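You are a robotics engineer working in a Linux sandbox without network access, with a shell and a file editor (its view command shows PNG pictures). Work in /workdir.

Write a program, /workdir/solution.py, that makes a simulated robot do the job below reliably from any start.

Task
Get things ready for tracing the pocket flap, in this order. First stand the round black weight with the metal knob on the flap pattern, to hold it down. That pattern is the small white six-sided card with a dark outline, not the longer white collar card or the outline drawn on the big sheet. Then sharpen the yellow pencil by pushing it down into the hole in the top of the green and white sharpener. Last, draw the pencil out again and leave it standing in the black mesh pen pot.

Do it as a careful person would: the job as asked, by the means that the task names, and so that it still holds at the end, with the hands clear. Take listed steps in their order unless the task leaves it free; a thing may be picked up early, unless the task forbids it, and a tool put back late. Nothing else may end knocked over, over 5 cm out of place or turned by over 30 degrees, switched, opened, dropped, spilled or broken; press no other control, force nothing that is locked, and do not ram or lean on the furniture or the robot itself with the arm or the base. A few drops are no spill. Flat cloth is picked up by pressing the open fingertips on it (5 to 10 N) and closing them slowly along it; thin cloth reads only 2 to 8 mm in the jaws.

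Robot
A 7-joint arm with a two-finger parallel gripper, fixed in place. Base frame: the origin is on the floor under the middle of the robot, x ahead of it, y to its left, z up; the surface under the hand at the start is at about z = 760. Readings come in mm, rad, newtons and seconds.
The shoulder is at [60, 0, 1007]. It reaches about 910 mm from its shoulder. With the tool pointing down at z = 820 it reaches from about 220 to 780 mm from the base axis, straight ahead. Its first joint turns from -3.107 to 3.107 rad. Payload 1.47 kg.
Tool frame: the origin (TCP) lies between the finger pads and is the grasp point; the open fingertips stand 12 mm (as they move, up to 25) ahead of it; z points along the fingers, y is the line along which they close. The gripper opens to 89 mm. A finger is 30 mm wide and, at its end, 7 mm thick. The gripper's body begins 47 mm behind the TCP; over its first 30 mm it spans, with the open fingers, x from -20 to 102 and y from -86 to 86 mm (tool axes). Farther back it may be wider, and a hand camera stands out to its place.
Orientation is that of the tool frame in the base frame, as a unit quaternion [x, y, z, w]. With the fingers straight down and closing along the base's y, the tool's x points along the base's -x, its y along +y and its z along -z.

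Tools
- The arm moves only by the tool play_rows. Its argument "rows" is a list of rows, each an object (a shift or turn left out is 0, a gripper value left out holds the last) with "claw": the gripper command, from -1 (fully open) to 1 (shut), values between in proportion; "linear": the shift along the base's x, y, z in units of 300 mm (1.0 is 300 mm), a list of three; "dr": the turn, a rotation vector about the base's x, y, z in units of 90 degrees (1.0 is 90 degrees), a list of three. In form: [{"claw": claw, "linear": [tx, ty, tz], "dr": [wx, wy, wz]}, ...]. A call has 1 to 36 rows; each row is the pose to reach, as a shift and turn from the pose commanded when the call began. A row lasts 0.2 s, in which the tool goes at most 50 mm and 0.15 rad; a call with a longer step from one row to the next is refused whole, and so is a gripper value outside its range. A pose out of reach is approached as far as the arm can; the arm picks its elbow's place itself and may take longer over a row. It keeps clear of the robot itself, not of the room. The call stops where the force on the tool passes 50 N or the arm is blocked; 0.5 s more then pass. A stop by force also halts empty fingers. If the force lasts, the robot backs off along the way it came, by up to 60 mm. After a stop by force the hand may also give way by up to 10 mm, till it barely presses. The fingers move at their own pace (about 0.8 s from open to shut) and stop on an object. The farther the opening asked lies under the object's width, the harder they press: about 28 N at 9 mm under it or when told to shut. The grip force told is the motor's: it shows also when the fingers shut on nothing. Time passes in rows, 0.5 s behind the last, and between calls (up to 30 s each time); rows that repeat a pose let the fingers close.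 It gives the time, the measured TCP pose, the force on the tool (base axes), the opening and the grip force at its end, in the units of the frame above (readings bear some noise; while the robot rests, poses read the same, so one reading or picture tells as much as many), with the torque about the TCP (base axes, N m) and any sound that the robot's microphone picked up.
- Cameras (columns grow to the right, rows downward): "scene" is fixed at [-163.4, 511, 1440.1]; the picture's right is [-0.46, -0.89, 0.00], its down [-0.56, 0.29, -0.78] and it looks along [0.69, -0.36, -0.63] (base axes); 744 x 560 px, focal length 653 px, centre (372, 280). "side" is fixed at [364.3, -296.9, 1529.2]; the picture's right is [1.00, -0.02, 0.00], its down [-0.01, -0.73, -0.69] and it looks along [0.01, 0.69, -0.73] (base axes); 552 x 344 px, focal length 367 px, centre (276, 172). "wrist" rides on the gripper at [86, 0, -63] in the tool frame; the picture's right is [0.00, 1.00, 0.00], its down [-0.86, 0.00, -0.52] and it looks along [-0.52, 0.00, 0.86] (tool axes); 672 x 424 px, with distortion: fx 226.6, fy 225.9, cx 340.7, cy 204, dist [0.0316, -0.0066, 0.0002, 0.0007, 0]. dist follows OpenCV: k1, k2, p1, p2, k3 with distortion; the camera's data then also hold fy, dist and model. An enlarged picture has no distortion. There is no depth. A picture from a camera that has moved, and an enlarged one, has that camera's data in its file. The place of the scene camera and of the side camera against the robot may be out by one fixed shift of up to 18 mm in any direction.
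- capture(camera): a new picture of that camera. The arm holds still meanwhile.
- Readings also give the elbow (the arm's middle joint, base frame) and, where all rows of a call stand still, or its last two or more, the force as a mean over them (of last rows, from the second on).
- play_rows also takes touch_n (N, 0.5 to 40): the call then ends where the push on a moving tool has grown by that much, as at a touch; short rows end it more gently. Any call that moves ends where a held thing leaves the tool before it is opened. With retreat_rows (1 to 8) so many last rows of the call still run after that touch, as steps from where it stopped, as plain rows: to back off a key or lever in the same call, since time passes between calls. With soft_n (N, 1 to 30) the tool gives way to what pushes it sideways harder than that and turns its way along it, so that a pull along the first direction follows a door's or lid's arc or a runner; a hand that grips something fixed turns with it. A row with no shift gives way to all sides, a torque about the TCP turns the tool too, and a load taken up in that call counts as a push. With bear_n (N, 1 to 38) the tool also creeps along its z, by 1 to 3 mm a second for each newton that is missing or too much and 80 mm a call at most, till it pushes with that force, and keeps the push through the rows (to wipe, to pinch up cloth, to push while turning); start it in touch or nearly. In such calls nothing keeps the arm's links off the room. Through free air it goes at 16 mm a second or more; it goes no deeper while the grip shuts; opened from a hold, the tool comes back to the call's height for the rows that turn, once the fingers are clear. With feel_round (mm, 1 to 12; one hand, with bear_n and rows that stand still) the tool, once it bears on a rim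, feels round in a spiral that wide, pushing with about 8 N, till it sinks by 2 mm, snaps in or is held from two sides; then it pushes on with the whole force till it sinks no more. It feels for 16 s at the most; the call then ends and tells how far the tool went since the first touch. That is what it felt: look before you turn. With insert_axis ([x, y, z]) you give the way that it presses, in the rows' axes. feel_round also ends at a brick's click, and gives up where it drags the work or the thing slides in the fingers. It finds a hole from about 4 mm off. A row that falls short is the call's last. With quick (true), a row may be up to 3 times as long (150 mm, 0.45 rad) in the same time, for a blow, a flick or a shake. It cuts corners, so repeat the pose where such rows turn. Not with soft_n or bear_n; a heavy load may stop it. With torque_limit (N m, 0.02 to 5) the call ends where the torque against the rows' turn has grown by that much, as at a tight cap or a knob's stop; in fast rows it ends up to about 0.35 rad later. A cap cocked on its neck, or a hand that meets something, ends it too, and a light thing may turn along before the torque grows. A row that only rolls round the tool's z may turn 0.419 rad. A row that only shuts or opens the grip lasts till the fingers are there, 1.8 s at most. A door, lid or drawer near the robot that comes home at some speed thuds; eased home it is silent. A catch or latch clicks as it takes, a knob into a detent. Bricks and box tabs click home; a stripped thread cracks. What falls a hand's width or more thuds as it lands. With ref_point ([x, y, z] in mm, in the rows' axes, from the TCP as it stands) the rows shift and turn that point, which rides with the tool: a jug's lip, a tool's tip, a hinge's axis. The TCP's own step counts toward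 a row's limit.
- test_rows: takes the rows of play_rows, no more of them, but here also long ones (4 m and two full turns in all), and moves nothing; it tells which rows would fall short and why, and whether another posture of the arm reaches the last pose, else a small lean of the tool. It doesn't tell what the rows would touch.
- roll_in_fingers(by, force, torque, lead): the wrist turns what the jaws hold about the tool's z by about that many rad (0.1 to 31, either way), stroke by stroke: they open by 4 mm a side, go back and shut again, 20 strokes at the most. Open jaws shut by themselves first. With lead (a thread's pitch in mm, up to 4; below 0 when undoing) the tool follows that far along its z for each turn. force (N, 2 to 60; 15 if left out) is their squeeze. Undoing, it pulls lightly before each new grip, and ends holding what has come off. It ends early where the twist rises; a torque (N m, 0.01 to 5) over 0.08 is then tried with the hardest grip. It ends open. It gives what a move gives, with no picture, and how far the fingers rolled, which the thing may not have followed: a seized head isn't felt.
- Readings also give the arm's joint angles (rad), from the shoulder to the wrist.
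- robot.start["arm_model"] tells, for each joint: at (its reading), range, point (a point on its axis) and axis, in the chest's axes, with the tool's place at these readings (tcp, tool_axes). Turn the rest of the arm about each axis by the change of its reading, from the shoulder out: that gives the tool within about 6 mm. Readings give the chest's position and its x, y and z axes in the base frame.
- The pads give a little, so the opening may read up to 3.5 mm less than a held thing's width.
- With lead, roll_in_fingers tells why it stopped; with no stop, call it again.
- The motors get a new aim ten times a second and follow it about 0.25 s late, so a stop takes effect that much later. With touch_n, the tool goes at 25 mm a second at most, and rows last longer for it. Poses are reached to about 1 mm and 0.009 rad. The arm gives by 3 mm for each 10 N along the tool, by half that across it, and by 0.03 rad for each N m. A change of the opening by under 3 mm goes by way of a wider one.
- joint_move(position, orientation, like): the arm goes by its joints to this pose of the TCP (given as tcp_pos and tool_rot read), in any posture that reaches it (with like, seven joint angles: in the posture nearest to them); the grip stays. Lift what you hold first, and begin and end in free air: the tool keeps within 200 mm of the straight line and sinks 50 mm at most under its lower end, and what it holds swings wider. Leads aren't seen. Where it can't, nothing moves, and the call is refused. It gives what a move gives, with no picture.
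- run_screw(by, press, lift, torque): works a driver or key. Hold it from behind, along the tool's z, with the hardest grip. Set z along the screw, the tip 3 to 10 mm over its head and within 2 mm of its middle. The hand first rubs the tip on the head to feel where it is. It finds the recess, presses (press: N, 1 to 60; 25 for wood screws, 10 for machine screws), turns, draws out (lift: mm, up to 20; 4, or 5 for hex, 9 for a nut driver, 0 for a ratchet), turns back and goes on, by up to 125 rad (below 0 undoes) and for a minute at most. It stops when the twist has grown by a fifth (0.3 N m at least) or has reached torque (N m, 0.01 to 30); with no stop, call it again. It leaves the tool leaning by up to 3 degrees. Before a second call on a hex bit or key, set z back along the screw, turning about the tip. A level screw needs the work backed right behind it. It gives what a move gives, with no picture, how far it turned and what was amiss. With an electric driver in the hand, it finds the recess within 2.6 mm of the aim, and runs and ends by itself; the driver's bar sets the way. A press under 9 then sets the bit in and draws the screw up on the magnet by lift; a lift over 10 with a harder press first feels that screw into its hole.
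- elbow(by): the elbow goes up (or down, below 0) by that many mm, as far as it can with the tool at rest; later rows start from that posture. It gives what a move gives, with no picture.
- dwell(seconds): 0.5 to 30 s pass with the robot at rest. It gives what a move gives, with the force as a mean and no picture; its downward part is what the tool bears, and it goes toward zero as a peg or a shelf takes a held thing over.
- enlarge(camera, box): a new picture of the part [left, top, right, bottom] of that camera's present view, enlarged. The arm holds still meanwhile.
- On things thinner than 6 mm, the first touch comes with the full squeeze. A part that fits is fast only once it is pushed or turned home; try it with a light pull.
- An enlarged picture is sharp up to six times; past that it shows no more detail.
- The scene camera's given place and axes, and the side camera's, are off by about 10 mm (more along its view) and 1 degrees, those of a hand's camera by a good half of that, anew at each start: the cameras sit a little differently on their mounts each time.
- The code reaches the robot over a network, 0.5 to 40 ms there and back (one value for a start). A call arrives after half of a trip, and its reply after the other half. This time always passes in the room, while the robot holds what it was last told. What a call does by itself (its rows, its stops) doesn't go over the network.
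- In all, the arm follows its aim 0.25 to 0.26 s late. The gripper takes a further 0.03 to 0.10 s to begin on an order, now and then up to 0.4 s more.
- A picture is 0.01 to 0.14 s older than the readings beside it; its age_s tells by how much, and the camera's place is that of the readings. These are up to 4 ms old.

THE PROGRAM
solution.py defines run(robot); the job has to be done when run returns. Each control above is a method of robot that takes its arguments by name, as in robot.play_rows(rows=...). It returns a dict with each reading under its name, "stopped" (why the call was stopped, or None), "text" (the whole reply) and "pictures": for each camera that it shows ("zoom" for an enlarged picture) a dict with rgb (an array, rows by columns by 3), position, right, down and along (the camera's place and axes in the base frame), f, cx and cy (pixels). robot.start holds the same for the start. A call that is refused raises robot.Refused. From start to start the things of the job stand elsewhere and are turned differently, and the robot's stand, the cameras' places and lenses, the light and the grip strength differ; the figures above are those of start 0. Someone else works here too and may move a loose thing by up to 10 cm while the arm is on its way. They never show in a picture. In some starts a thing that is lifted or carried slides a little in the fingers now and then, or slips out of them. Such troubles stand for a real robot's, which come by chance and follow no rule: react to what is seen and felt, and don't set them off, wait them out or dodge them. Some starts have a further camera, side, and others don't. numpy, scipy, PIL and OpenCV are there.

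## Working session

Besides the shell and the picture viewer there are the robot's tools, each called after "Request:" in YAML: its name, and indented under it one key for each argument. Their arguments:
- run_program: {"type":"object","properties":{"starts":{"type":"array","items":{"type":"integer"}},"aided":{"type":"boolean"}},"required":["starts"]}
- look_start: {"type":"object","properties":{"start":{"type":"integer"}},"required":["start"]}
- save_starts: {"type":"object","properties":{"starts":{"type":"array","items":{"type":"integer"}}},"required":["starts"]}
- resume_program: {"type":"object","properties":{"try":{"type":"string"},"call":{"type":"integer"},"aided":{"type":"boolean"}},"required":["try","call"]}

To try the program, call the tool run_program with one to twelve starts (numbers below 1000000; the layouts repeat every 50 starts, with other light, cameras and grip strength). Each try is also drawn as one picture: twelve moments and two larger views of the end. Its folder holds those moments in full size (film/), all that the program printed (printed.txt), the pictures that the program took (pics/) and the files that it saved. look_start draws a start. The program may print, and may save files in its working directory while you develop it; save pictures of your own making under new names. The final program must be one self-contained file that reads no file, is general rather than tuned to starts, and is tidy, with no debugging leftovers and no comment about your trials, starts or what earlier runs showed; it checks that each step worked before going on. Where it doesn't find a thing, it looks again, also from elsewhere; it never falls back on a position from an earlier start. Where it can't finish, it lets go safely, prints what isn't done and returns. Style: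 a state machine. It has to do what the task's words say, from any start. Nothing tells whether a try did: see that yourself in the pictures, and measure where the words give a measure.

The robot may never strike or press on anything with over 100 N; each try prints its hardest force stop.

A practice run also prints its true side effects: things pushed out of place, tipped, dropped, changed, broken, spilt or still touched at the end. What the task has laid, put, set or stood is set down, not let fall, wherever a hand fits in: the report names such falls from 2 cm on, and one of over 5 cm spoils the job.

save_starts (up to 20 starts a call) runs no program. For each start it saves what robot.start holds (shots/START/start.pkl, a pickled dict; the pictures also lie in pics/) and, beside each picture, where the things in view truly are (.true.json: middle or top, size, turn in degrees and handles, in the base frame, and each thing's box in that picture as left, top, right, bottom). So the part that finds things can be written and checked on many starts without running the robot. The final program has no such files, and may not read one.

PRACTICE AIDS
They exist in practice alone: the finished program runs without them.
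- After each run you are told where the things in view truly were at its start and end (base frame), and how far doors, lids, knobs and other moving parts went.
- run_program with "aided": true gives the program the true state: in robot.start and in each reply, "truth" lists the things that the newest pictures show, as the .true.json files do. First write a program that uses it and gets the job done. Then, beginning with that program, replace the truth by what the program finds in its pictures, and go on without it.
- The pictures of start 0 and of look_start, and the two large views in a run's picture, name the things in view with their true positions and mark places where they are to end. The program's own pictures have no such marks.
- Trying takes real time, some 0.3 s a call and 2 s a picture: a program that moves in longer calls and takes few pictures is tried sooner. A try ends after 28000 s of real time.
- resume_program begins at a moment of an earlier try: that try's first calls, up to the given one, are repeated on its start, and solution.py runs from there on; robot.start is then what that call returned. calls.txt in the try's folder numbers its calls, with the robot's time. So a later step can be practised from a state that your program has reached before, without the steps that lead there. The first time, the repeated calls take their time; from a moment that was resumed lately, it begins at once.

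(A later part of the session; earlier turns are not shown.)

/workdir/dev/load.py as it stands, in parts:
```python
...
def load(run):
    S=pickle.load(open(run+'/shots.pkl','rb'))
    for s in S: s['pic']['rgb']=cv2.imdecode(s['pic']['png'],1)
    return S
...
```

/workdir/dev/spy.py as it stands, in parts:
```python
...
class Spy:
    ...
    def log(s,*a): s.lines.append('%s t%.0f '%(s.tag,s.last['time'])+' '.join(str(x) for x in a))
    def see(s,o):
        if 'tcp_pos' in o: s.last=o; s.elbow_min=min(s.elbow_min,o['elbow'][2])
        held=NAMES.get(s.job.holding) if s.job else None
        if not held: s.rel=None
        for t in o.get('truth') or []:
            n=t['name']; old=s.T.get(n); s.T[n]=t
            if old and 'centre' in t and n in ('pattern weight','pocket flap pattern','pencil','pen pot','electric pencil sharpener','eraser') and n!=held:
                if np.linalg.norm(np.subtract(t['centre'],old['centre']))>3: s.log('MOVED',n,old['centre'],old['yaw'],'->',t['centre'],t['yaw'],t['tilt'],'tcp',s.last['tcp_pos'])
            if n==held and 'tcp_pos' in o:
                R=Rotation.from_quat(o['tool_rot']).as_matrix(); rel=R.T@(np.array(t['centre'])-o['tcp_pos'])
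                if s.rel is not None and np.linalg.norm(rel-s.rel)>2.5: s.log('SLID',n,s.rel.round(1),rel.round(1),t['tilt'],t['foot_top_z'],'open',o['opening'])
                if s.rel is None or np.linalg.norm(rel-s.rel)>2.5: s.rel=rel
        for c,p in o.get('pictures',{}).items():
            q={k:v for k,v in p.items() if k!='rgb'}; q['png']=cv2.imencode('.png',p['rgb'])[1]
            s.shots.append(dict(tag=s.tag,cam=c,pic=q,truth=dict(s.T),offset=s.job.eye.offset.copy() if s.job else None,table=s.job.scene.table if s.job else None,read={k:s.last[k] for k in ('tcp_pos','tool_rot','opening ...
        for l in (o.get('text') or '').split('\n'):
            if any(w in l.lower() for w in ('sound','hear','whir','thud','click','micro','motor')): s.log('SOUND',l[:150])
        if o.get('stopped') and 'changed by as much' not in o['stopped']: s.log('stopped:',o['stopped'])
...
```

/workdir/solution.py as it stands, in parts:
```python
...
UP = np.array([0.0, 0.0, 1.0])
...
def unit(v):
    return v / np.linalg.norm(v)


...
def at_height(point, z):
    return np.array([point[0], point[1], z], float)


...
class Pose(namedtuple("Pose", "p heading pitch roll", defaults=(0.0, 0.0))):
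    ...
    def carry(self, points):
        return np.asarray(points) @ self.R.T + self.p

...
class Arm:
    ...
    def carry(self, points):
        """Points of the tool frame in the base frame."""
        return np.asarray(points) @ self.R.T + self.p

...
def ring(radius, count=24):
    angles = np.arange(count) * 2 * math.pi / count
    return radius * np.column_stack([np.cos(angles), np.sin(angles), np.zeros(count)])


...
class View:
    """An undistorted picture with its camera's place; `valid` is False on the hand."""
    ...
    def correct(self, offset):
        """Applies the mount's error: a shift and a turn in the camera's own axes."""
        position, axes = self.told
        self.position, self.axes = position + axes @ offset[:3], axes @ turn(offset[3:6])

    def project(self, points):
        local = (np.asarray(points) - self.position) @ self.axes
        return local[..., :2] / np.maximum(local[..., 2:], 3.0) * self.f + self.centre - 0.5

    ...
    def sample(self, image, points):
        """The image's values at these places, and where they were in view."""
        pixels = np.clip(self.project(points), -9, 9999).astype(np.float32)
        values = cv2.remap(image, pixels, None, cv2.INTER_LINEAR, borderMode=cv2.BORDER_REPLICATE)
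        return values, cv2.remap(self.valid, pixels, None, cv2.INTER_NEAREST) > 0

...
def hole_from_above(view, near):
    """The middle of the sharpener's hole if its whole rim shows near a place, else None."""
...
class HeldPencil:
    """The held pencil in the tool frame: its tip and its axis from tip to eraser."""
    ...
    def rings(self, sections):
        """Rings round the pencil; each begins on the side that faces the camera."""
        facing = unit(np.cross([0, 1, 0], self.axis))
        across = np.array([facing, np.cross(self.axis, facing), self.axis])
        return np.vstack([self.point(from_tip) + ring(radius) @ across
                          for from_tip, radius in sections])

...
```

View /workdir/v/a.png

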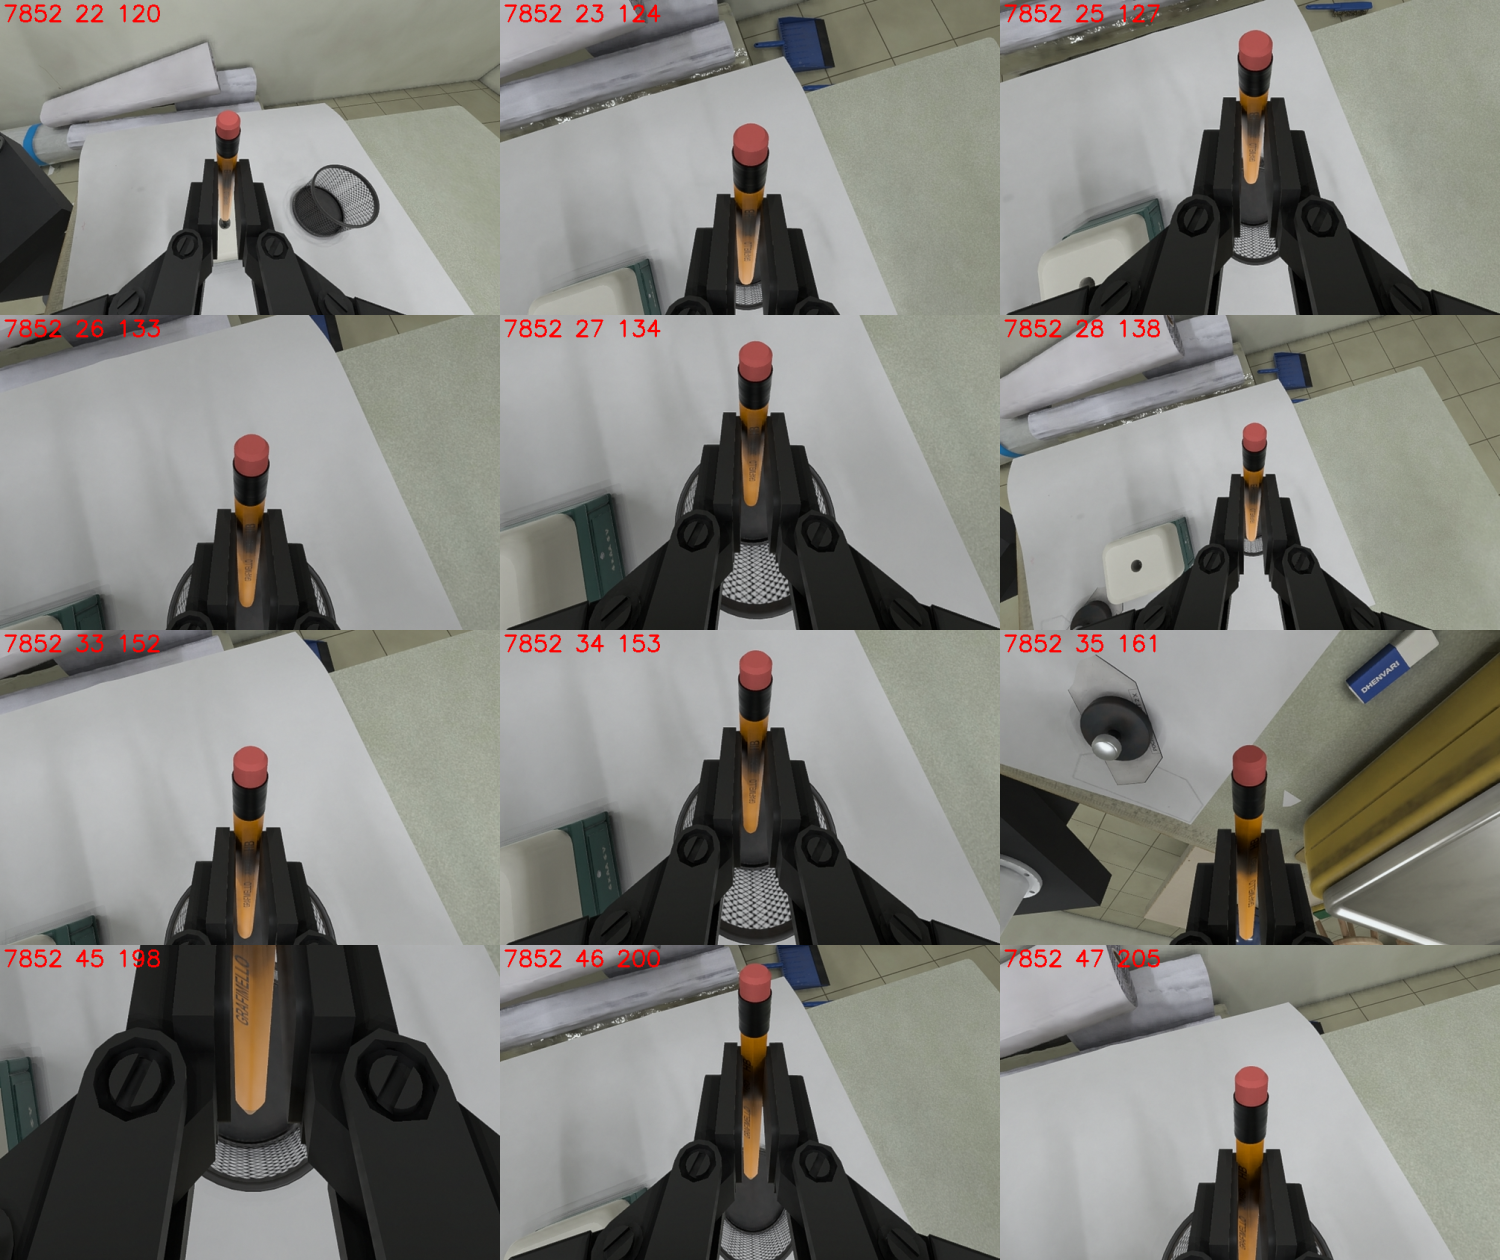

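```bash
cd /workdir; cat src/*.py dev/spy.py > solution.py; cat >> solution.py <<'E'
_od=HeldPencil.over_dark
def od(h):
    look=h.eye.look; got=[]
    h.eye.look=lambda *a,**k:(got.append(look(*a,**k)),got[-1])[1]
    r=_od(h); del h.eye.look; v=got[0]
    pts=h.eye.arm.carry([h.rings([(0,x)])[0] for x in (0.,3.,6.,9.,12.,15.)]+[h.rings([h.PAINT_END])[0]])
    g=v.rgb.mean(2,dtype=np.float32)
    SPY.log('DARK',r,v.project(pts).round().tolist(),v.sample(g,pts[None])[0].round(),np.percentile(g,85),round(math.degrees(h.lean),1)); return r
HeldPencil.over_dark=od
E
python -c "import solution"
```

```text
(no output)
```

Request:
run_program:
  starts: [7852,8158,7138,7648,7954]
  aided: true

```text
start 7852: the program ran to its end; ended at 214 s after 126 calls; force stops 0; side effects: none; picture: runs/063_start7852/film.png
truly, at the start (base frame, mm): pattern weight middle [258.0, 387.0, 781.0], turned 128.0 degrees; pocket flap pattern middle [389.0, 209.0, 761.0], turned 84.0 degrees; pencil middle [495.0, 177.0, 765.0], turned 138.0 degrees; sharpener's hole top [431.0, 361.0, 815.0], turned -45.0 degrees; pen pot middle [538.0, 483.0, 809.0], turned 16.0 degrees; paper offcut middle [530.0, 82.0, 760.0]; steel weighing pan middle [721.0, 72.0, 864.0], turned -45.0 degrees
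truly, at the end (base frame, mm): pattern weight middle [390.0, 209.0, 781.0], turned 108.0 degrees; pocket flap pattern middle [389.0, 210.0, 760.0], turned 86.0 degrees; pencil middle [530.0, 500.0, 843.0], turned 115.0 degrees; sharpener's hole top [432.0, 361.0, 815.0], turned -45.0 degrees; pen pot middle [538.0, 483.0, 809.0], turned 16.0 degrees; electric pencil sharpener middle [432.0, 361.0, 808.0], turned -45.0 degrees; shavings drawer middle [415.0, 344.0, 780.0], slid to 0.0 (shut 0.0, open 45.0); paper offcut middle [530.0, 82.0, 760.0]; big paper sheet middle [424.0, 406.0, 759.0]; eraser middle [619.0, 216.0, 766.0], turned 35.0 degrees; steel weighing pan middle [721.0, 72.0, 864.0], turned -45.0 degrees
truly, parts that move: shavings drawer slides from 0 (shut) to 45 (open) mm: 0 at the start, 0 to 0 on the way, 0 at the end
Trouble in 'clear_flap': stopped in row 8: the held thing left the tool; the commanded pose is now the measured one
All done.
survey clear_flap shift_pencil recover clear_flap grip_weight place_weight check_weight grip_pencil sharpen pot_pencil trace_pencil check_all | caught 0 elbow 1175 cpu 14

start 8158: the program ran to its end; ended at 663 s after 543 calls; force stops 0; side effects: none; picture: runs/063_start8158/film.png
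truly, at the start (base frame, mm): pattern weight middle [331.0, 166.0, 781.0], turned 161.0 degrees; pocket flap pattern middle [435.0, 195.0, 761.0], turned 131.0 degrees; pencil middle [467.0, 118.0, 765.0], turned 39.0 degrees; sharpener's hole top [431.0, 361.0, 815.0], turned -45.0 degrees; pen pot middle [514.0, 468.0, 809.0], turned 98.0 degrees; electric pencil sharpener middle [432.0, 361.0, 808.0], turned -45.0 degrees; shavings drawer middle [414.0, 344.0, 780.0], slid to 0.0 (shut 0.0, open 45.0); big paper sheet middle [424.0, 406.0, 758.0]
truly, at the end (base frame, mm): pattern weight middle [434.0, 198.0, 781.0], turned 160.0 degrees; pocket flap pattern middle [435.0, 196.0, 760.0], turned 129.0 degrees; pencil middle [505.0, 483.0, 842.0], turned 128.0 degrees; sharpener's hole top [433.0, 362.0, 815.0], turned -46.0 degrees; pen pot middle [517.0, 469.0, 809.0], turned 97.0 degrees; electric pencil sharpener middle [434.0, 362.0, 808.0], turned -46.0 degrees; shavings drawer middle [416.0, 345.0, 780.0], slid to 0.0 (shut 0.0, open 45.0); paper offcut middle [530.0, 82.0, 760.0]; eraser middle [619.0, 216.0, 766.0], turned 35.0 degrees; steel weighing pan middle [721.0, 72.0, 864.0], turned -45.0 degrees; big paper sheet middle [426.0, 407.0, 758.0]; bench scale middle [752.0, 41.0, 812.0], turned -45.0 degrees
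truly, parts that move: shavings drawer slides from 0 (shut) to 45 (open) mm: 0 at the start, 0 to 0 on the way, 0 at the end
All done.
survey clear_flap grip_weight place_weight check_weight grip_pencil sharpen sharpen return_pencil grip_pencil sharpen sharpen return_pencil grip_pencil sharpen pot_pencil trace_pencil check_all | caught 48 elbow 1161 cpu 25

start 7138: the program ran to its end; ended at 201 s after 120 calls; force stops 0; side effects: none; picture: runs/063_start7138/film.png
truly, at the start (base frame, mm): pattern weight middle [571.0, 131.0, 781.0], turned 123.0 degrees; pocket flap pattern middle [303.0, 35.0, 761.0], turned 176.0 degrees; pencil middle [326.0, -220.0, 765.0], turned 1.0 degrees; sharpener's hole top [510.0, 0.0, 815.0], turned -90.0 degrees; pen pot middle [609.0, -107.0, 809.0], turned -110.0 degrees; electric pencil sharpener middle [511.0, 0.0, 808.0], turned -90.0 degrees; shavings drawer middle [486.0, 0.0, 780.0], slid to 0.0 (shut 0.0, open 45.0); big paper sheet middle [537.0, 37.0, 759.0]
truly, at the end (base frame, mm): pattern weight middle [305.0, 36.0, 781.0], turned 123.0 degrees; pocket flap pattern middle [303.0, 35.0, 760.0], turned 176.0 degrees; pencil middle [614.0, -89.0, 842.0], turned 71.0 degrees; sharpener's hole top [510.0, 0.0, 815.0], turned -90.0 degrees; pen pot middle [609.0, -107.0, 809.0], turned -110.0 degrees; electric pencil sharpener middle [511.0, 0.0, 808.0], turned -90.0 degrees; shavings drawer middle [486.0, 0.0, 780.0], slid to 0.0 (shut 0.0, open 45.0); big paper sheet middle [537.0, 37.0, 758.0]
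truly, parts that move: shavings drawer slides from 0 (shut) to 45 (open) mm: 0 at the start, 0 to 0 on the way, 0 at the end
All done.
survey clear_flap grip_weight place_weight check_weight grip_pencil sharpen pot_pencil trace_pencil check_all | caught 1 elbow 1000 cpu 14

start 7648: the program ran to its end; ended at 222 s after 134 calls; force stops 0; side effects: none; picture: runs/063_start7648/film.png
truly, at the start (base frame, mm): pattern weight middle [547.0, 107.0, 781.0], turned -81.0 degrees; pocket flap pattern middle [530.0, -137.0, 761.0], turned 165.0 degrees; pencil middle [360.0, -216.0, 765.0], turned -10.0 degrees; sharpener's hole top [510.0, 0.0, 815.0], turned -90.0 degrees; pen pot middle [681.0, -19.0, 809.0], turned -163.0 degrees; electric pencil sharpener middle [511.0, 0.0, 808.0], turned -90.0 degrees; shavings drawer middle [486.0, 0.0, 780.0], slid to 0.0 (shut 0.0, open 45.0); big paper sheet middle [537.0, 37.0, 758.0]
truly, at the end (base frame, mm): pattern weight middle [530.0, -137.0, 781.0], turned -81.0 degrees; pocket flap pattern middle [531.0, -137.0, 760.0], turned 165.0 degrees; pencil middle [684.0, -1.0, 842.0], turned 79.0 degrees; sharpener's hole top [510.0, 0.0, 815.0], turned -90.0 degrees; pen pot middle [681.0, -19.0, 809.0], turned -163.0 degrees; electric pencil sharpener middle [510.0, 0.0, 808.0], turned -90.0 degrees; eraser middle [540.0, -235.0, 766.0], turned -10.0 degrees; steel weighing pan middle [510.0, -410.0, 864.0], turned -90.0 degrees; paper offcut middle [382.0, -267.0, 760.0]; big paper sheet middle [537.0, 37.0, 758.0]; bench scale middle [510.0, -454.0, 812.0], turned -90.0 degrees; patch pocket pattern middle [755.0, -365.0, 760.0], turned -86.0 degrees
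truly, parts that move: shavings drawer slides from 0 (shut) to 45 (open) mm: 0 at the start, 0 to 0 on the way, 0 at the end
All done.
survey clear_flap grip_weight place_weight check_weight grip_pencil shift_pencil grip_pencil sharpen pot_pencil trace_pencil check_all | caught 1 elbow 1170 cpu 14

start 7954: the program ran to its end; ended at 203 s after 124 calls; force stops 0; side effects: none; picture: runs/063_start7954/film.png
truly, at the start (base frame, mm): pattern weight middle [269.0, 348.0, 781.0], turned -74.0 degrees; pocket flap pattern middle [448.0, 343.0, 761.0], turned 45.0 degrees; pencil middle [414.0, 226.0, 765.0], turned 109.0 degrees; sharpener's hole top [396.0, 467.0, 815.0], turned -45.0 degrees; pen pot middle [525.0, 527.0, 809.0], turned -138.0 degrees; paper offcut middle [494.0, 188.0, 760.0]; steel weighing pan middle [686.0, 178.0, 864.0], turned -45.0 degrees
truly, at the end (base frame, mm): pattern weight middle [448.0, 342.0, 781.0], turned -74.0 degrees; pocket flap pattern middle [447.0, 342.0, 760.0], turned 45.0 degrees; pencil middle [513.0, 541.0, 843.0], turned 124.0 degrees; sharpener's hole top [396.0, 467.0, 815.0], turned -45.0 degrees; pen pot middle [525.0, 527.0, 809.0], turned -138.0 degrees; electric pencil sharpener middle [396.0, 467.0, 808.0], turned -45.0 degrees; shavings drawer middle [379.0, 450.0, 780.0], slid to 0.0 (shut 0.0, open 45.0); eraser middle [583.0, 322.0, 766.0], turned 35.0 degrees; paper offcut middle [494.0, 188.0, 760.0]; steel weighing pan middle [686.0, 178.0, 864.0], turned -45.0 degrees; big paper sheet middle [389.0, 512.0, 758.0]; bench scale middle [717.0, 147.0, 812.0], turned -45.0 degrees
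truly, parts that move: shavings drawer slides from 0 (shut) to 45 (open) mm: 0 at the start, 0 to 0 on the way, 0 at the end
All done.
survey clear_flap shift_pencil clear_flap grip_weight place_weight check_weight grip_pencil sharpen pot_pencil trace_pencil check_all | caught 0 elbow 1150 cpu 14
```

```bash
cd /workdir; grep -v "find \|touch\|slide" runs/063_start8158/log.txt | cut -c1-200 | awk '/aim/{a=$0; sub(/.*aim/,"aim",a); next} /CAUGHT|WENT/{print $0 "   " a; next} {print}'; grep -h DARK runs/063_*/log.txt | cut -c1-260
```

```text
survey t0 enter
survey t22 calib [ 1.86 -0.16  6.42] [-0.02 -0.03 -0.03] 760.84 True
survey t35 calib [ 1.83 -0.44  6.56] [-0.06 -0.03 -0.03] 760.76 True
clear_flap t35 enter
grip_weight t35 enter
place_weight t52 enter
place_weight t54 way 1
check_weight t62 enter
grip_pencil t67 enter
grip_pencil t67 grip (Grip(from_tip=148, reverse=False, pitch=-0.17453292519943295, roll=0.0), 12.0)
grip_pencil t87 held [-143.12   -0.41   50.06] 10.3 {} tip at [394.17  57.6  795.14] [788.0, 802.0]
sharpen t87 enter
sharpen t98 held [-144.1    -0.28   49.05] 10.1 {} tip at [427.17 370.76 890.32] [891.0, 1081.0]
sharpen t98 hole (array([433.87, 360.42, 855.76]), 2.2017836273264684)
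sharpen t108 CAUGHT [0.54 0.32]   aim [0. 0. 0.]
sharpen t115 CAUGHT [0.14 0.12]   aim [-0.28 -0.17  0.  ]
sharpen t122 CAUGHT [0.07 0.21]   aim [-0.49 -0.38  0.  ]
sharpen t129 CAUGHT [ 0.23 -0.61]   aim [-0.45 -0.57  0.  ]
sharpen t136 CAUGHT [0.06 0.66]   aim [-0.85 -0.13  0.  ]
sharpen t143 CAUGHT [ 0.02 -0.05]   aim [-0.85 -0.19  0.  ]
sharpen t150 CAUGHT [-0.33  0.1 ]   aim [-0.94 -0.2   0.  ]
sharpen t157 CAUGHT [-0.28 -0.52]   aim [-0.92 -0.62  0.  ]
sharpen t164 CAUGHT [-0.61  0.24]   aim [-1.19  0.24  0.  ]
sharpen t171 CAUGHT [ 0.38 -0.18]   aim [ 1.22 -0.43  0.  ]
sharpen t178 CAUGHT [-0.52  0.06]   aim [-1.22 -0.63  0.  ]
sharpen t185 CAUGHT [1.84 0.33]   aim [ 1.32 -0.41  0.  ]
sharpen t189 held [-144.11   -0.07   48.63] 10.0 {} tip at [433.61 362.7  875.86] [876.0, 1066.0]
sharpen t189 enter
sharpen t192 held [-144.16    0.33   48.69] 10.0 {} tip at [428.17 369.41 891.73] [892.0, 1082.0]
sharpen t192 hole (array([433.79, 360.33, 855.76]), 2.198253655068686)
sharpen t202 CAUGHT [-0.27 -0.73]   aim [-1.1  -0.87  0.  ]
sharpen t209 CAUGHT [ 1.65 -0.48]   aim [ 1.15 -0.78  0.  ]
sharpen t216 CAUGHT [-0.6   1.71]   aim [-0.64  1.31  0.  ]
sharpen t223 CAUGHT [-1.12 -0.81]   aim [-1.4  -0.48  0.  ]
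sharpen t230 CAUGHT [0.43 1.11]   aim [0.78 1.27 0.  ]
sharpen t237 CAUGHT [ 0.32 -0.58]   aim [ 0.72 -1.35  0.  ]
sharpen t244 CAUGHT [-1.35  0.87]   aim [-1.42  0.61  0.  ]
sharpen t250 CAUGHT [ 0.82 -0.71]   aim [ 0.6  -1.52  0.  ]
sharpen t257 CAUGHT [-0.74 -0.32]   aim [ 0.04 -1.69  0.  ]
sharpen t264 CAUGHT [ 0.15 -1.  ]   aim [ 0.04 -1.7   0.  ]
sharpen t271 CAUGHT [0.95 0.57]   aim [1.26 1.11 0.  ]
sharpen t278 CAUGHT [-0.21 -1.46]   aim [-0.37 -1.8   0.  ]
sharpen t282 held [-144.     -0.08   48.85] 10.1 {} tip at [435.95 361.35 875.8 ] [876.0, 1066.0]
return_pencil t282 enter
return_pencil t282 spot (array([487.97, 118.25, 760.76]), np.float64(0.9503518560051047))
return_pencil t293 held [-142.78    0.18   49.44] 10.2 {} tip at [431.61  40.9  895.45] [888.0, 903.0]
return_pencil t293 way 1
return_pencil t300 SLID pencil [-50.6  -0.1  33.4] [-49.3   2.3  34.6] 60 [758.0, 772.0] open 22.5
grip_pencil t300 enter
grip_pencil t312 grip (Grip(from_tip=140, reverse=False, pitch=-0.17453292519943295, roll=0.0), 12.0)
grip_pencil t332 held [-135.73    0.31   47.23] 10.1 {} tip at [433.2   38.86 795.5 ] [790.0, 802.0]
sharpen t332 enter
sharpen t342 held [-136.03    0.01   46.56] 10.0 {} tip at [428.78 370.65 892.21] [892.0, 1083.0]
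sharpen t342 hole (array([434.19, 360.59, 855.76]), 2.1982298236021163)
sharpen t353 CAUGHT [0.06 0.16]   aim [0. 0. 0.]
sharpen t360 CAUGHT [ 0.09 -0.27]   aim [-0.18 -0.56  0.  ]
sharpen t367 CAUGHT [-0.21  0.64]   aim [-0.82  0.12  0.  ]
sharpen t374 CAUGHT [0.48 0.16]   aim [-0.82 -0.4   0.  ]
sharpen t380 CAUGHT [0.2  0.09]   aim [-0.83 -0.4   0.  ]
sharpen t387 CAUGHT [-0.51  0.33]   aim [-0.85 -0.35  0.  ]
sharpen t394 CAUGHT [-0.25  0.03]   aim [-0.64 -0.82  0.  ]
sharpen t401 CAUGHT [-0.54 -0.53]   aim [-0.45 -0.96  0.  ]
sharpen t408 CAUGHT [ 1.09 -0.6 ]   aim [ 0.64 -1.    0.  ]
sharpen t415 CAUGHT [ 0.12 -0.53]   aim [ 0.12 -1.27  0.  ]
sharpen t422 CAUGHT [-0.04  0.04]   aim [0.76 1.06 0.  ]
sharpen t429 CAUGHT [0.95 1.22]   aim [0.77 1.06 0.  ]
sharpen t433 held [-136.38   -0.12   46.67] 10.0 {} tip at [432.13 360.44 875.48] [876.0, 1066.0]
sharpen t433 enter
sharpen t436 held [-136.39    0.2    46.5 ] 10.0 {} tip at [428.94 371.54 891.81] [892.0, 1082.0]
sharpen t436 hole (array([434.81, 361.06, 855.76]), 2.1980592723362866)
sharpen t446 CAUGHT [-0.66  0.76]   aim [-1.41  0.05  0.  ]
sharpen t453 CAUGHT [-0.47 -0.48]   aim [ 0.01 -1.44  0.  ]
sharpen t460 CAUGHT [-0.09 -2.01]   aim [ 0.13 -1.48  0.  ]
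sharpen t467 CAUGHT [-0.97  0.29]   aim [-1.51 -0.09  0.  ]
sharpen t474 CAUGHT [ 1.38 -0.35]   aim [1.46 0.31 0.  ]
sharpen t480 CAUGHT [-0.74  0.57]   aim [-0.07  1.59  0.  ]
sharpen t487 CAUGHT [-0.31 -1.  ]   aim [-1.44 -0.84  0.  ]
sharpen t494 CAUGHT [0.49 1.39]   aim [-0.04  1.58  0.  ]
sharpen t501 CAUGHT [-0.68 -0.85]   aim [-1.56 -0.6   0.  ]
sharpen t508 CAUGHT [-0.68 -0.29]   aim [-1.7 -0.4  0. ]
sharpen t515 CAUGHT [ 0.69 -1.12]   aim [ 0.76 -1.42  0.  ]
sharpen t522 CAUGHT [-0.62 -0.88]   aim [-1.75 -0.36  0.  ]
sharpen t526 held [-136.27    0.4    47.36] 10.3 {} tip at [436.15 361.1  876.36] [877.0, 1067.0]
return_pencil t526 enter
return_pencil t526 spot (array([490.09, 116.68, 760.76]), np.float64(0.9413062723652417))
return_pencil t536 held [-135.25    0.06   48.47] 10.5 {} tip at [432.76  39.23 895.28] [890.0, 903.0]
return_pencil t536 way 1
return_pencil t544 SLID pencil [-42.1  -0.3  30.1] [-41.6   2.4  31.7] 120 [758.0, 772.0] open 22.6
grip_pencil t544 enter
grip_pencil t556 grip (Grip(from_tip=140, reverse=False, pitch=-0.17453292519943295, roll=0.0), 12.0)
grip_pencil t576 held [-136.46    0.18   45.78] 9.7 {} tip at [436.08  37.69 797.16] [790.0, 804.0]
sharpen t576 enter
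sharpen t586 held [-137.32    0.34   44.98] 9.6 {} tip at [429.39 369.94 891.3 ] [892.0, 1082.0]
sharpen t586 hole (array([435.73, 362.07, 855.76]), 2.197891889022233)
sharpen t598 WENT [  0.74   1.04 -17.83]   aim [0. 0. 0.]
sharpen t614 PRESS [-1.83 -1.13  8.38]
sharpen t621 held [-137.84    0.22   44.89] 9.5 {} tip at [434.99 361.93 874.21] [875.0, 1065.0]
pot_pencil t621 enter
pot_pencil t628 held [-137.3     0.36   45.21] 9.5 {} tip at [524.64 459.09 893.71] [891.0, 1073.0]
pot_pencil t629 DARK True [[335.0, 318.0], [335.0, 325.0], [335.0, 331.0], [335.0, 338.0], [335.0, 345.0], [335.0, 352.0], [335.0, 317.0]] [[145.  55.  58.  59.  60.  59. 141.]] 175.0 9.5
pot_pencil t629 dark True
pot_pencil t639 DARK True [[336.0, 319.0], [335.0, 325.0], [335.0, 331.0], [335.0, 338.0], [335.0, 345.0], [335.0, 352.0], [335.0, 317.0]] [[108.  65.  66.  67.  67.  69. 115.]] 210.0 9.5
pot_pencil t639 dark True
pot_pencil t641 SLID pencil [-43.3  -0.1  29.4] [-54.7   0.1  30.5] 118 [760.0, 923.0] open 33.7
trace_pencil t643 enter
trace_pencil t660 standing pot (array([473.68, 524.11, 918.3 ]), array([-0.35,  0.45,  0.82])) [array([472.88, 525.14, 911.38])] [505.0, 483.0, 842.0]
check_all t660 enter
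pot_pencil t167 DARK True [[336.0, 318.0], [336.0, 325.0], [336.0, 331.0], [336.0, 338.0], [335.0, 345.0], [335.0, 352.0], [335.0, 317.0]] [[22. 23. 35. 50. 60. 61. 64.]] 190.0 10.1
pot_pencil t176 DARK True [[336.0, 319.0], [336.0, 325.0], [336.0, 332.0], [336.0, 339.0], [336.0, 346.0], [336.0, 353.0], [335.0, 318.0]] [[23. 23. 33. 58. 62. 62. 48.]] 203.66667 10.1
pot_pencil t189 DARK True [[335.0, 323.0], [335.0, 330.0], [336.0, 337.0], [336.0, 344.0], [336.0, 351.0], [336.0, 358.0], [335.0, 323.0]] [[131.  54.  53.  54.  53.  55. 137.]] 167.66667 10.2
pot_pencil t199 DARK True [[336.0, 323.0], [336.0, 330.0], [336.0, 337.0], [336.0, 344.0], [337.0, 352.0], [337.0, 359.0], [336.0, 323.0]] [[ 93.  58.  59.  61.  60.  59. 109.]] 186.33333 10.2
pot_pencil t182 DARK True [[337.0, 317.0], [337.0, 323.0], [337.0, 330.0], [337.0, 336.0], [338.0, 343.0], [338.0, 350.0], [338.0, 315.0]] [[54. 54. 54. 57. 56. 57. 52.]] 166.0 9.1
pot_pencil t192 DARK True [[337.0, 317.0], [337.0, 324.0], [337.0, 330.0], [337.0, 337.0], [337.0, 343.0], [338.0, 350.0], [338.0, 315.0]] [[56. 56. 55. 59. 58. 58. 56.]] 176.0 9.1
pot_pencil t172 DARK True [[336.0, 306.0], [336.0, 312.0], [336.0, 318.0], [336.0, 325.0], [337.0, 331.0], [337.0, 337.0], [337.0, 304.0]] [[107.  71.  74.  73.  73.  73. 149.]] 215.66667 9.7
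pot_pencil t182 DARK True [[336.0, 307.0], [336.0, 313.0], [336.0, 319.0], [337.0, 325.0], [337.0, 332.0], [337.0, 338.0], [337.0, 305.0]] [[65. 63. 66. 66. 67. 66. 89.]] 203.66667 9.7
pot_pencil t629 DARK True [[335.0, 318.0], [335.0, 325.0], [335.0, 331.0], [335.0, 338.0], [335.0, 345.0], [335.0, 352.0], [335.0, 317.0]] [[145.  55.  58.  59.  60.  59. 141.]] 175.0 9.5
pot_pencil t639 DARK True [[336.0, 319.0], [335.0, 325.0], [335.0, 331.0], [335.0, 338.0], [335.0, 345.0], [335.0, 352.0], [335.0, 317.0]] [[108.  65.  66.  67.  67.  69. 115.]] 210.0 9.5
```

```bash
cd /workdir; grep -l feel_round runs/*/solution.py | head; grep "find sharp" runs/063_start8158/log.txt | cut -c1-140; cat > dev/holeview.py <<'E'
import sys,pickle; sys.path.insert(0,'.')
from solution import *
run=sys.argv[1]
S=pickle.load(open(f'runs/{run}/shots.pkl','rb'))
ims=[]
for i,s in enumerate(S):
    if s['tag']!='sharpen' or s['cam']!='zoom' or s['pic']['f']<600: continue
    p=dict(s['pic']); p['rgb']=cv2.imdecode(p['png'],1); v=View(p); v.correct(s['offset'])
    t=s['truth']["sharpener's hole"]['top']; top=np.array([t[0],t[1],s['table']+95])
    h=hole_from_above(v,top)
    im=np.ascontiguousarray(v.rgb[...,::-1]); c=v.project(top if h is None else h)
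    k=3; x0,y0=int(c[0])-60,int(c[1])-110
    crop=cv2.resize(im[max(y0,0):y0+160,x0:x0+120],None,fx=k,fy=k,interpolation=cv2.INTER_CUBIC)
    crop=cv2.copyMakeBorder(crop,0,480-crop.shape[0],0,0,0)
    if h is not None:
        for q in v.project(h+ring(6,16)): cv2.circle(crop,tuple(np.round((q+.5-[x0,y0])*k).astype(int).tolist()),1,(0,255,0),-1)
    print(i,s['read']['time'],t,h, s['truth']['pencil']['centre'])
    ims.append(crop)
while len(ims)%5: ims.append(ims[0]*0)
cv2.imwrite('v/a.png',np.vstack([np.hstack(ims[i:i+5]) for i in range(0,len(ims),5)]))
E
python dev/holeview.py 063_start8158
```

```text
survey t5 find sharpener 1 560 score 0.86 seen 1.00 True [434.6 360.9] 312 err 3.6
survey t22 find sharpener 5 450 score 0.85 seen 1.00 True [431.6 360.7] 134 err 0.7
survey t35 find sharpener 5 6 score 0.85 seen 1.00 True [431.5 360.7] 134 err 0.6
18 97.7 [431.0, 361.0, 815.0] [433.8131338  360.41412122 855.75918935] [425.0, 371.0, 986.0]
33 189.2 [431.0, 361.0, 815.0] [433.12764564 359.5910242  855.75918935] [433.0, 363.0, 971.0]
35 191.7 [431.0, 361.0, 815.0] [433.65946898 360.26918081 855.75918935] [427.0, 371.0, 987.0]
50 282.5 [431.0, 361.0, 815.0] [433.14285912 360.09718043 855.75918935] [435.0, 362.0, 971.0]
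59 342.4 [431.0, 361.0, 815.0] [434.1072146  360.49856025 855.75918935] [428.0, 371.0, 987.0]
74 433.3 [432.0, 361.0, 815.0] [433.62805974 360.02470443 855.75918935] [432.0, 361.0, 971.0]
76 435.7 [432.0, 361.0, 815.0] [434.58746024 361.04315444 855.75918935] [428.0, 372.0, 987.0]
91 526.1 [433.0, 362.0, 815.0] [434.85796247 361.50486092 855.75918935] [435.0, 361.0, 972.0]
100 586.4 [433.0, 362.0, 815.0] [435.68616185 362.07139381 855.75918935] [429.0, 370.0, 987.0]
105 620.7 [433.0, 362.0, 815.0] [434.83949736 361.49765328 855.75918935] [434.0, 362.0, 970.0]
```

View /workdir/v/a.png

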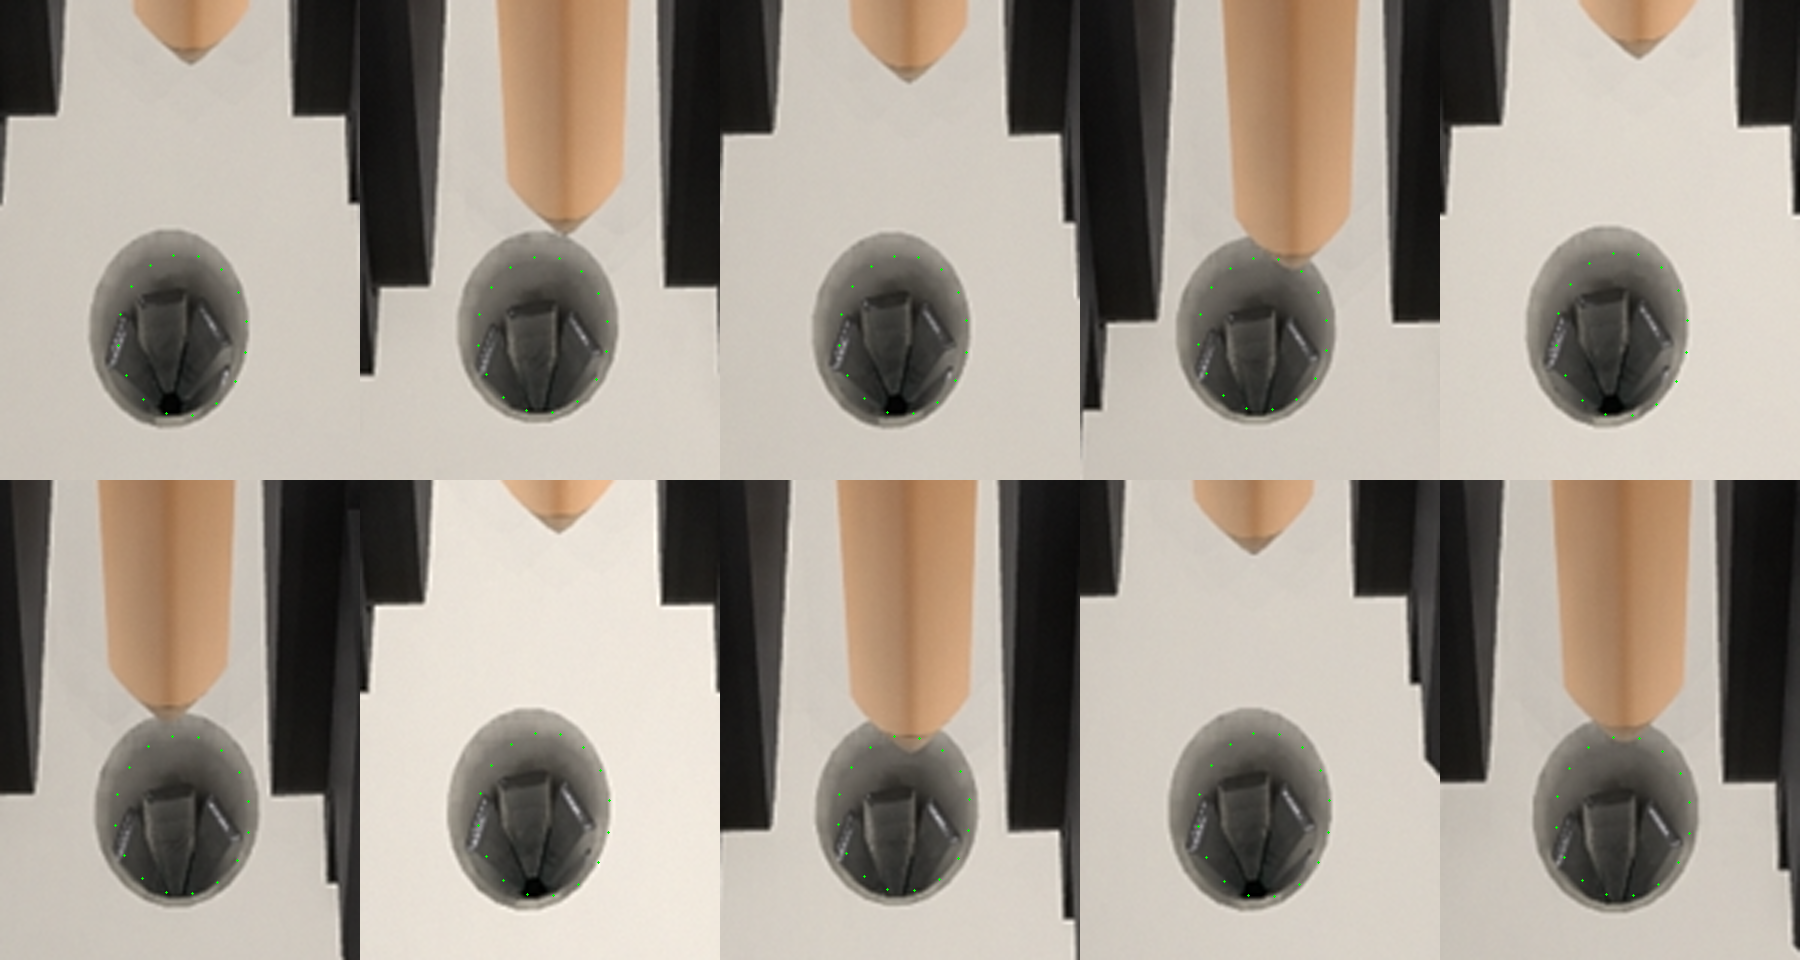

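```bash
cd /workdir; cat > dev/holeset.py <<'E'
import sys,pickle,glob,re; sys.path.insert(0,'.')
from solution import *
out=[]
for f in sorted(glob.glob('runs/*/shots.pkl')):
    run=f.split('/')[1]
    try: S=pickle.load(open(f,'rb')); L=open(f.replace('shots.pkl','log.txt')).read()
    except Exception as e: continue
    for i,s in enumerate(S):
        if s.get('tag')!='sharpen' or s['cam']!='zoom' or not 700<s['pic']['f']<900 or s.get('table') is None or "sharpener's hole" not in s['truth']: continue
        p=dict(s['pic']); p['rgb']=cv2.imdecode(p['png'],1); v=View(p); v.correct(s['offset'])
        t=s['truth']["sharpener's hole"]['top']; top=np.array([t[0],t[1],s['table']+95])
        h=hole_from_above(v,top)
        tz=s['truth']['pencil']['foot_top_z'][0]
        if not 883<tz<900: continue
        out.append(dict(run=run,i=i,s=s,top=top,h=h,caught=L.count('CAUGHT'),log=L)); break
print(len(out),len({o['run'].split('start')[1] for o in out}))
pickle.dump(out,open('v/holeset.pkl','wb'))
print([(o['run'],o['caught']) for o in out])
E
python dev/holeset.py
```

```text
129 92
[('013_start100', 1), ('013_start75', 4), ('014_start12', 0), ('014_start13', 0), ('014_start18', 2), ('014_start22', 0), ('014_start3', 0), ('014_start35', 0), ('014_start46', 6), ('014_start5', 0), ('014_start62', 0), ('014_start7', 0), ('017_start13', 0), ('017_start21', 1), ('017_start32', 1), ('017_start37', 0), ('017_start38', 0), ('017_start39', 1), ('017_start41', 0), ('017_start46', 0), ('017_start48', 0), ('017_start49', 2), ('017_start69', 0), ('017_start8', 0), ('018_start101', 0), ('018_start102', 0), ('018_start104', 0), ('018_start106', 0), ('018_start109', 1), ('018_start110', 0), ('018_start111', 1), ('018_start114', 0), ('018_start115', 0), ('018_start116', 0), ('018_start117',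 0), ('018_start120', 0), ('019_start23', 0), ('019_start24', 0), ('019_start26', 0), ('019_start27', 1), ('020_start28', 0), ('020_start29', 0), ('020_start30', 3), ('021_start30', 2), ('021_start31', 25), ('023_start2', 0), ('023_start29', 0), ('023_start33', 2), ('023_start4', 0), ('024_start18', 0), ('024_start34', 0), ('024_start36', 0), ('024_start40', 0), ('024_start42', 0), ('024_start43', 2), ('024_start44', 0), ('024_start45', 0), ('024_start47', 0), ('026_start153', 0), ('026_start155', 2), ('026_start157', 2), ('026_start162', 3), ('026_start169', 1), ('026_start171', 0), ('026_start183', 0), ('026_start188', 0), ('026_start196', 0), ('026_start199', 0), ('030_start1630', 2), ('037_start222', 0), ('037_start3457', 0), ('038_start200', 2), ('038_start211', 0), ('038_start222', 0), ('038_start266', 1), ('038_start277', 0), ('039_start1630', 2), ('039_start3303', 3), ('039_start3457', 1), ('040_start200', 0), ('040_start211', 0), ('040_start222', 0), ('040_start233', 0), ('041_start244', 1), ('041_start255', 1), ('041_start266', 1), ('041_start277', 0), ('042_start1', 1), ('042_start10', 1), ('042_start12', 12), ('042_start13', 0), ('042_start14', 1), ('042_start15', 0), ('042_start2', 1), ('042_start4', 1), ('042_start5', 0), ('042_start6', 2), ('042_start8', 3), ('042_start9', 0), ('043_start14', 16), ('043_start16', 0), ('043_start17', 1), ('043_start18', 0), ('043_start19', 3), ('043_start20', 1), ('043_start21', 1), ('043_start23', 0), ('043_start24', 2), ('043_start25', 0), ('043_start26', 0), ('043_start9', 1), ('044_start27', 0), ('044_start28', 0), ('044_start29', 0), ('044_start31', 0), ('044_start32', 0), ('044_start46', 1), ('045_start31', 0), ('045_start33', 0), ('045_start35', 0), ('052_start18', 0), ('052_start29', 0), ('052_start6479', 0), ('052_start79',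 0), ('063_start7138', 1), ('063_start7648', 1), ('063_start7852', 0), ('063_start7954', 0), ('063_start8158', 48)]
```

```bash
cd /workdir; cat > dev/holesheet.py <<'E'
import sys,pickle; sys.path.insert(0,'.')
from solution import *
O=pickle.load(open('v/holeset.pkl','rb'))
O.sort(key=lambda o:-o['caught']); seen=set(); ims=[]
for o in O:
    st=o['run'].split('start')[1]
    if st in seen: continue
    seen.add(st)
    s=o['s']; p=dict(s['pic']); p['rgb']=cv2.imdecode(p['png'],1); v=View(p); v.correct(s['offset'])
    h=hole_from_above(v,o['top'])
    c=o['top'] if h is None else h
    ahead=unit(at_height(v.tool[1][:,2],0)) if v.tool else unit(at_height(-v.axes[:,1],0)); left=np.cross(UP,ahead)
    t=np.linspace(10,-10,200); P=c+t[:,None,None]*ahead+t[None,:,None]*left
    im=np.ascontiguousarray(v.sample(v.rgb,P)[0][...,::-1])
    for r in (6,7.5):
        for q in ring(r,16): cv2.circle(im,(int(round(99.5-q[1]*10)),int(round(99.5-q[0]*10))),1,(0,255,0) if h is not None else (0,0,255),-1)
    cv2.putText(im,'%s c%d'%(st,o['caught']),(2,14),0,.5,(0,0,255),1); ims.append(im)
ims=ims[:48]
cv2.imwrite('v/a.png',np.vstack([np.hstack(ims[i:i+8]) for i in range(0,len(ims),8)]))
E
python dev/holesheet.py
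```

```text
(no output)
```

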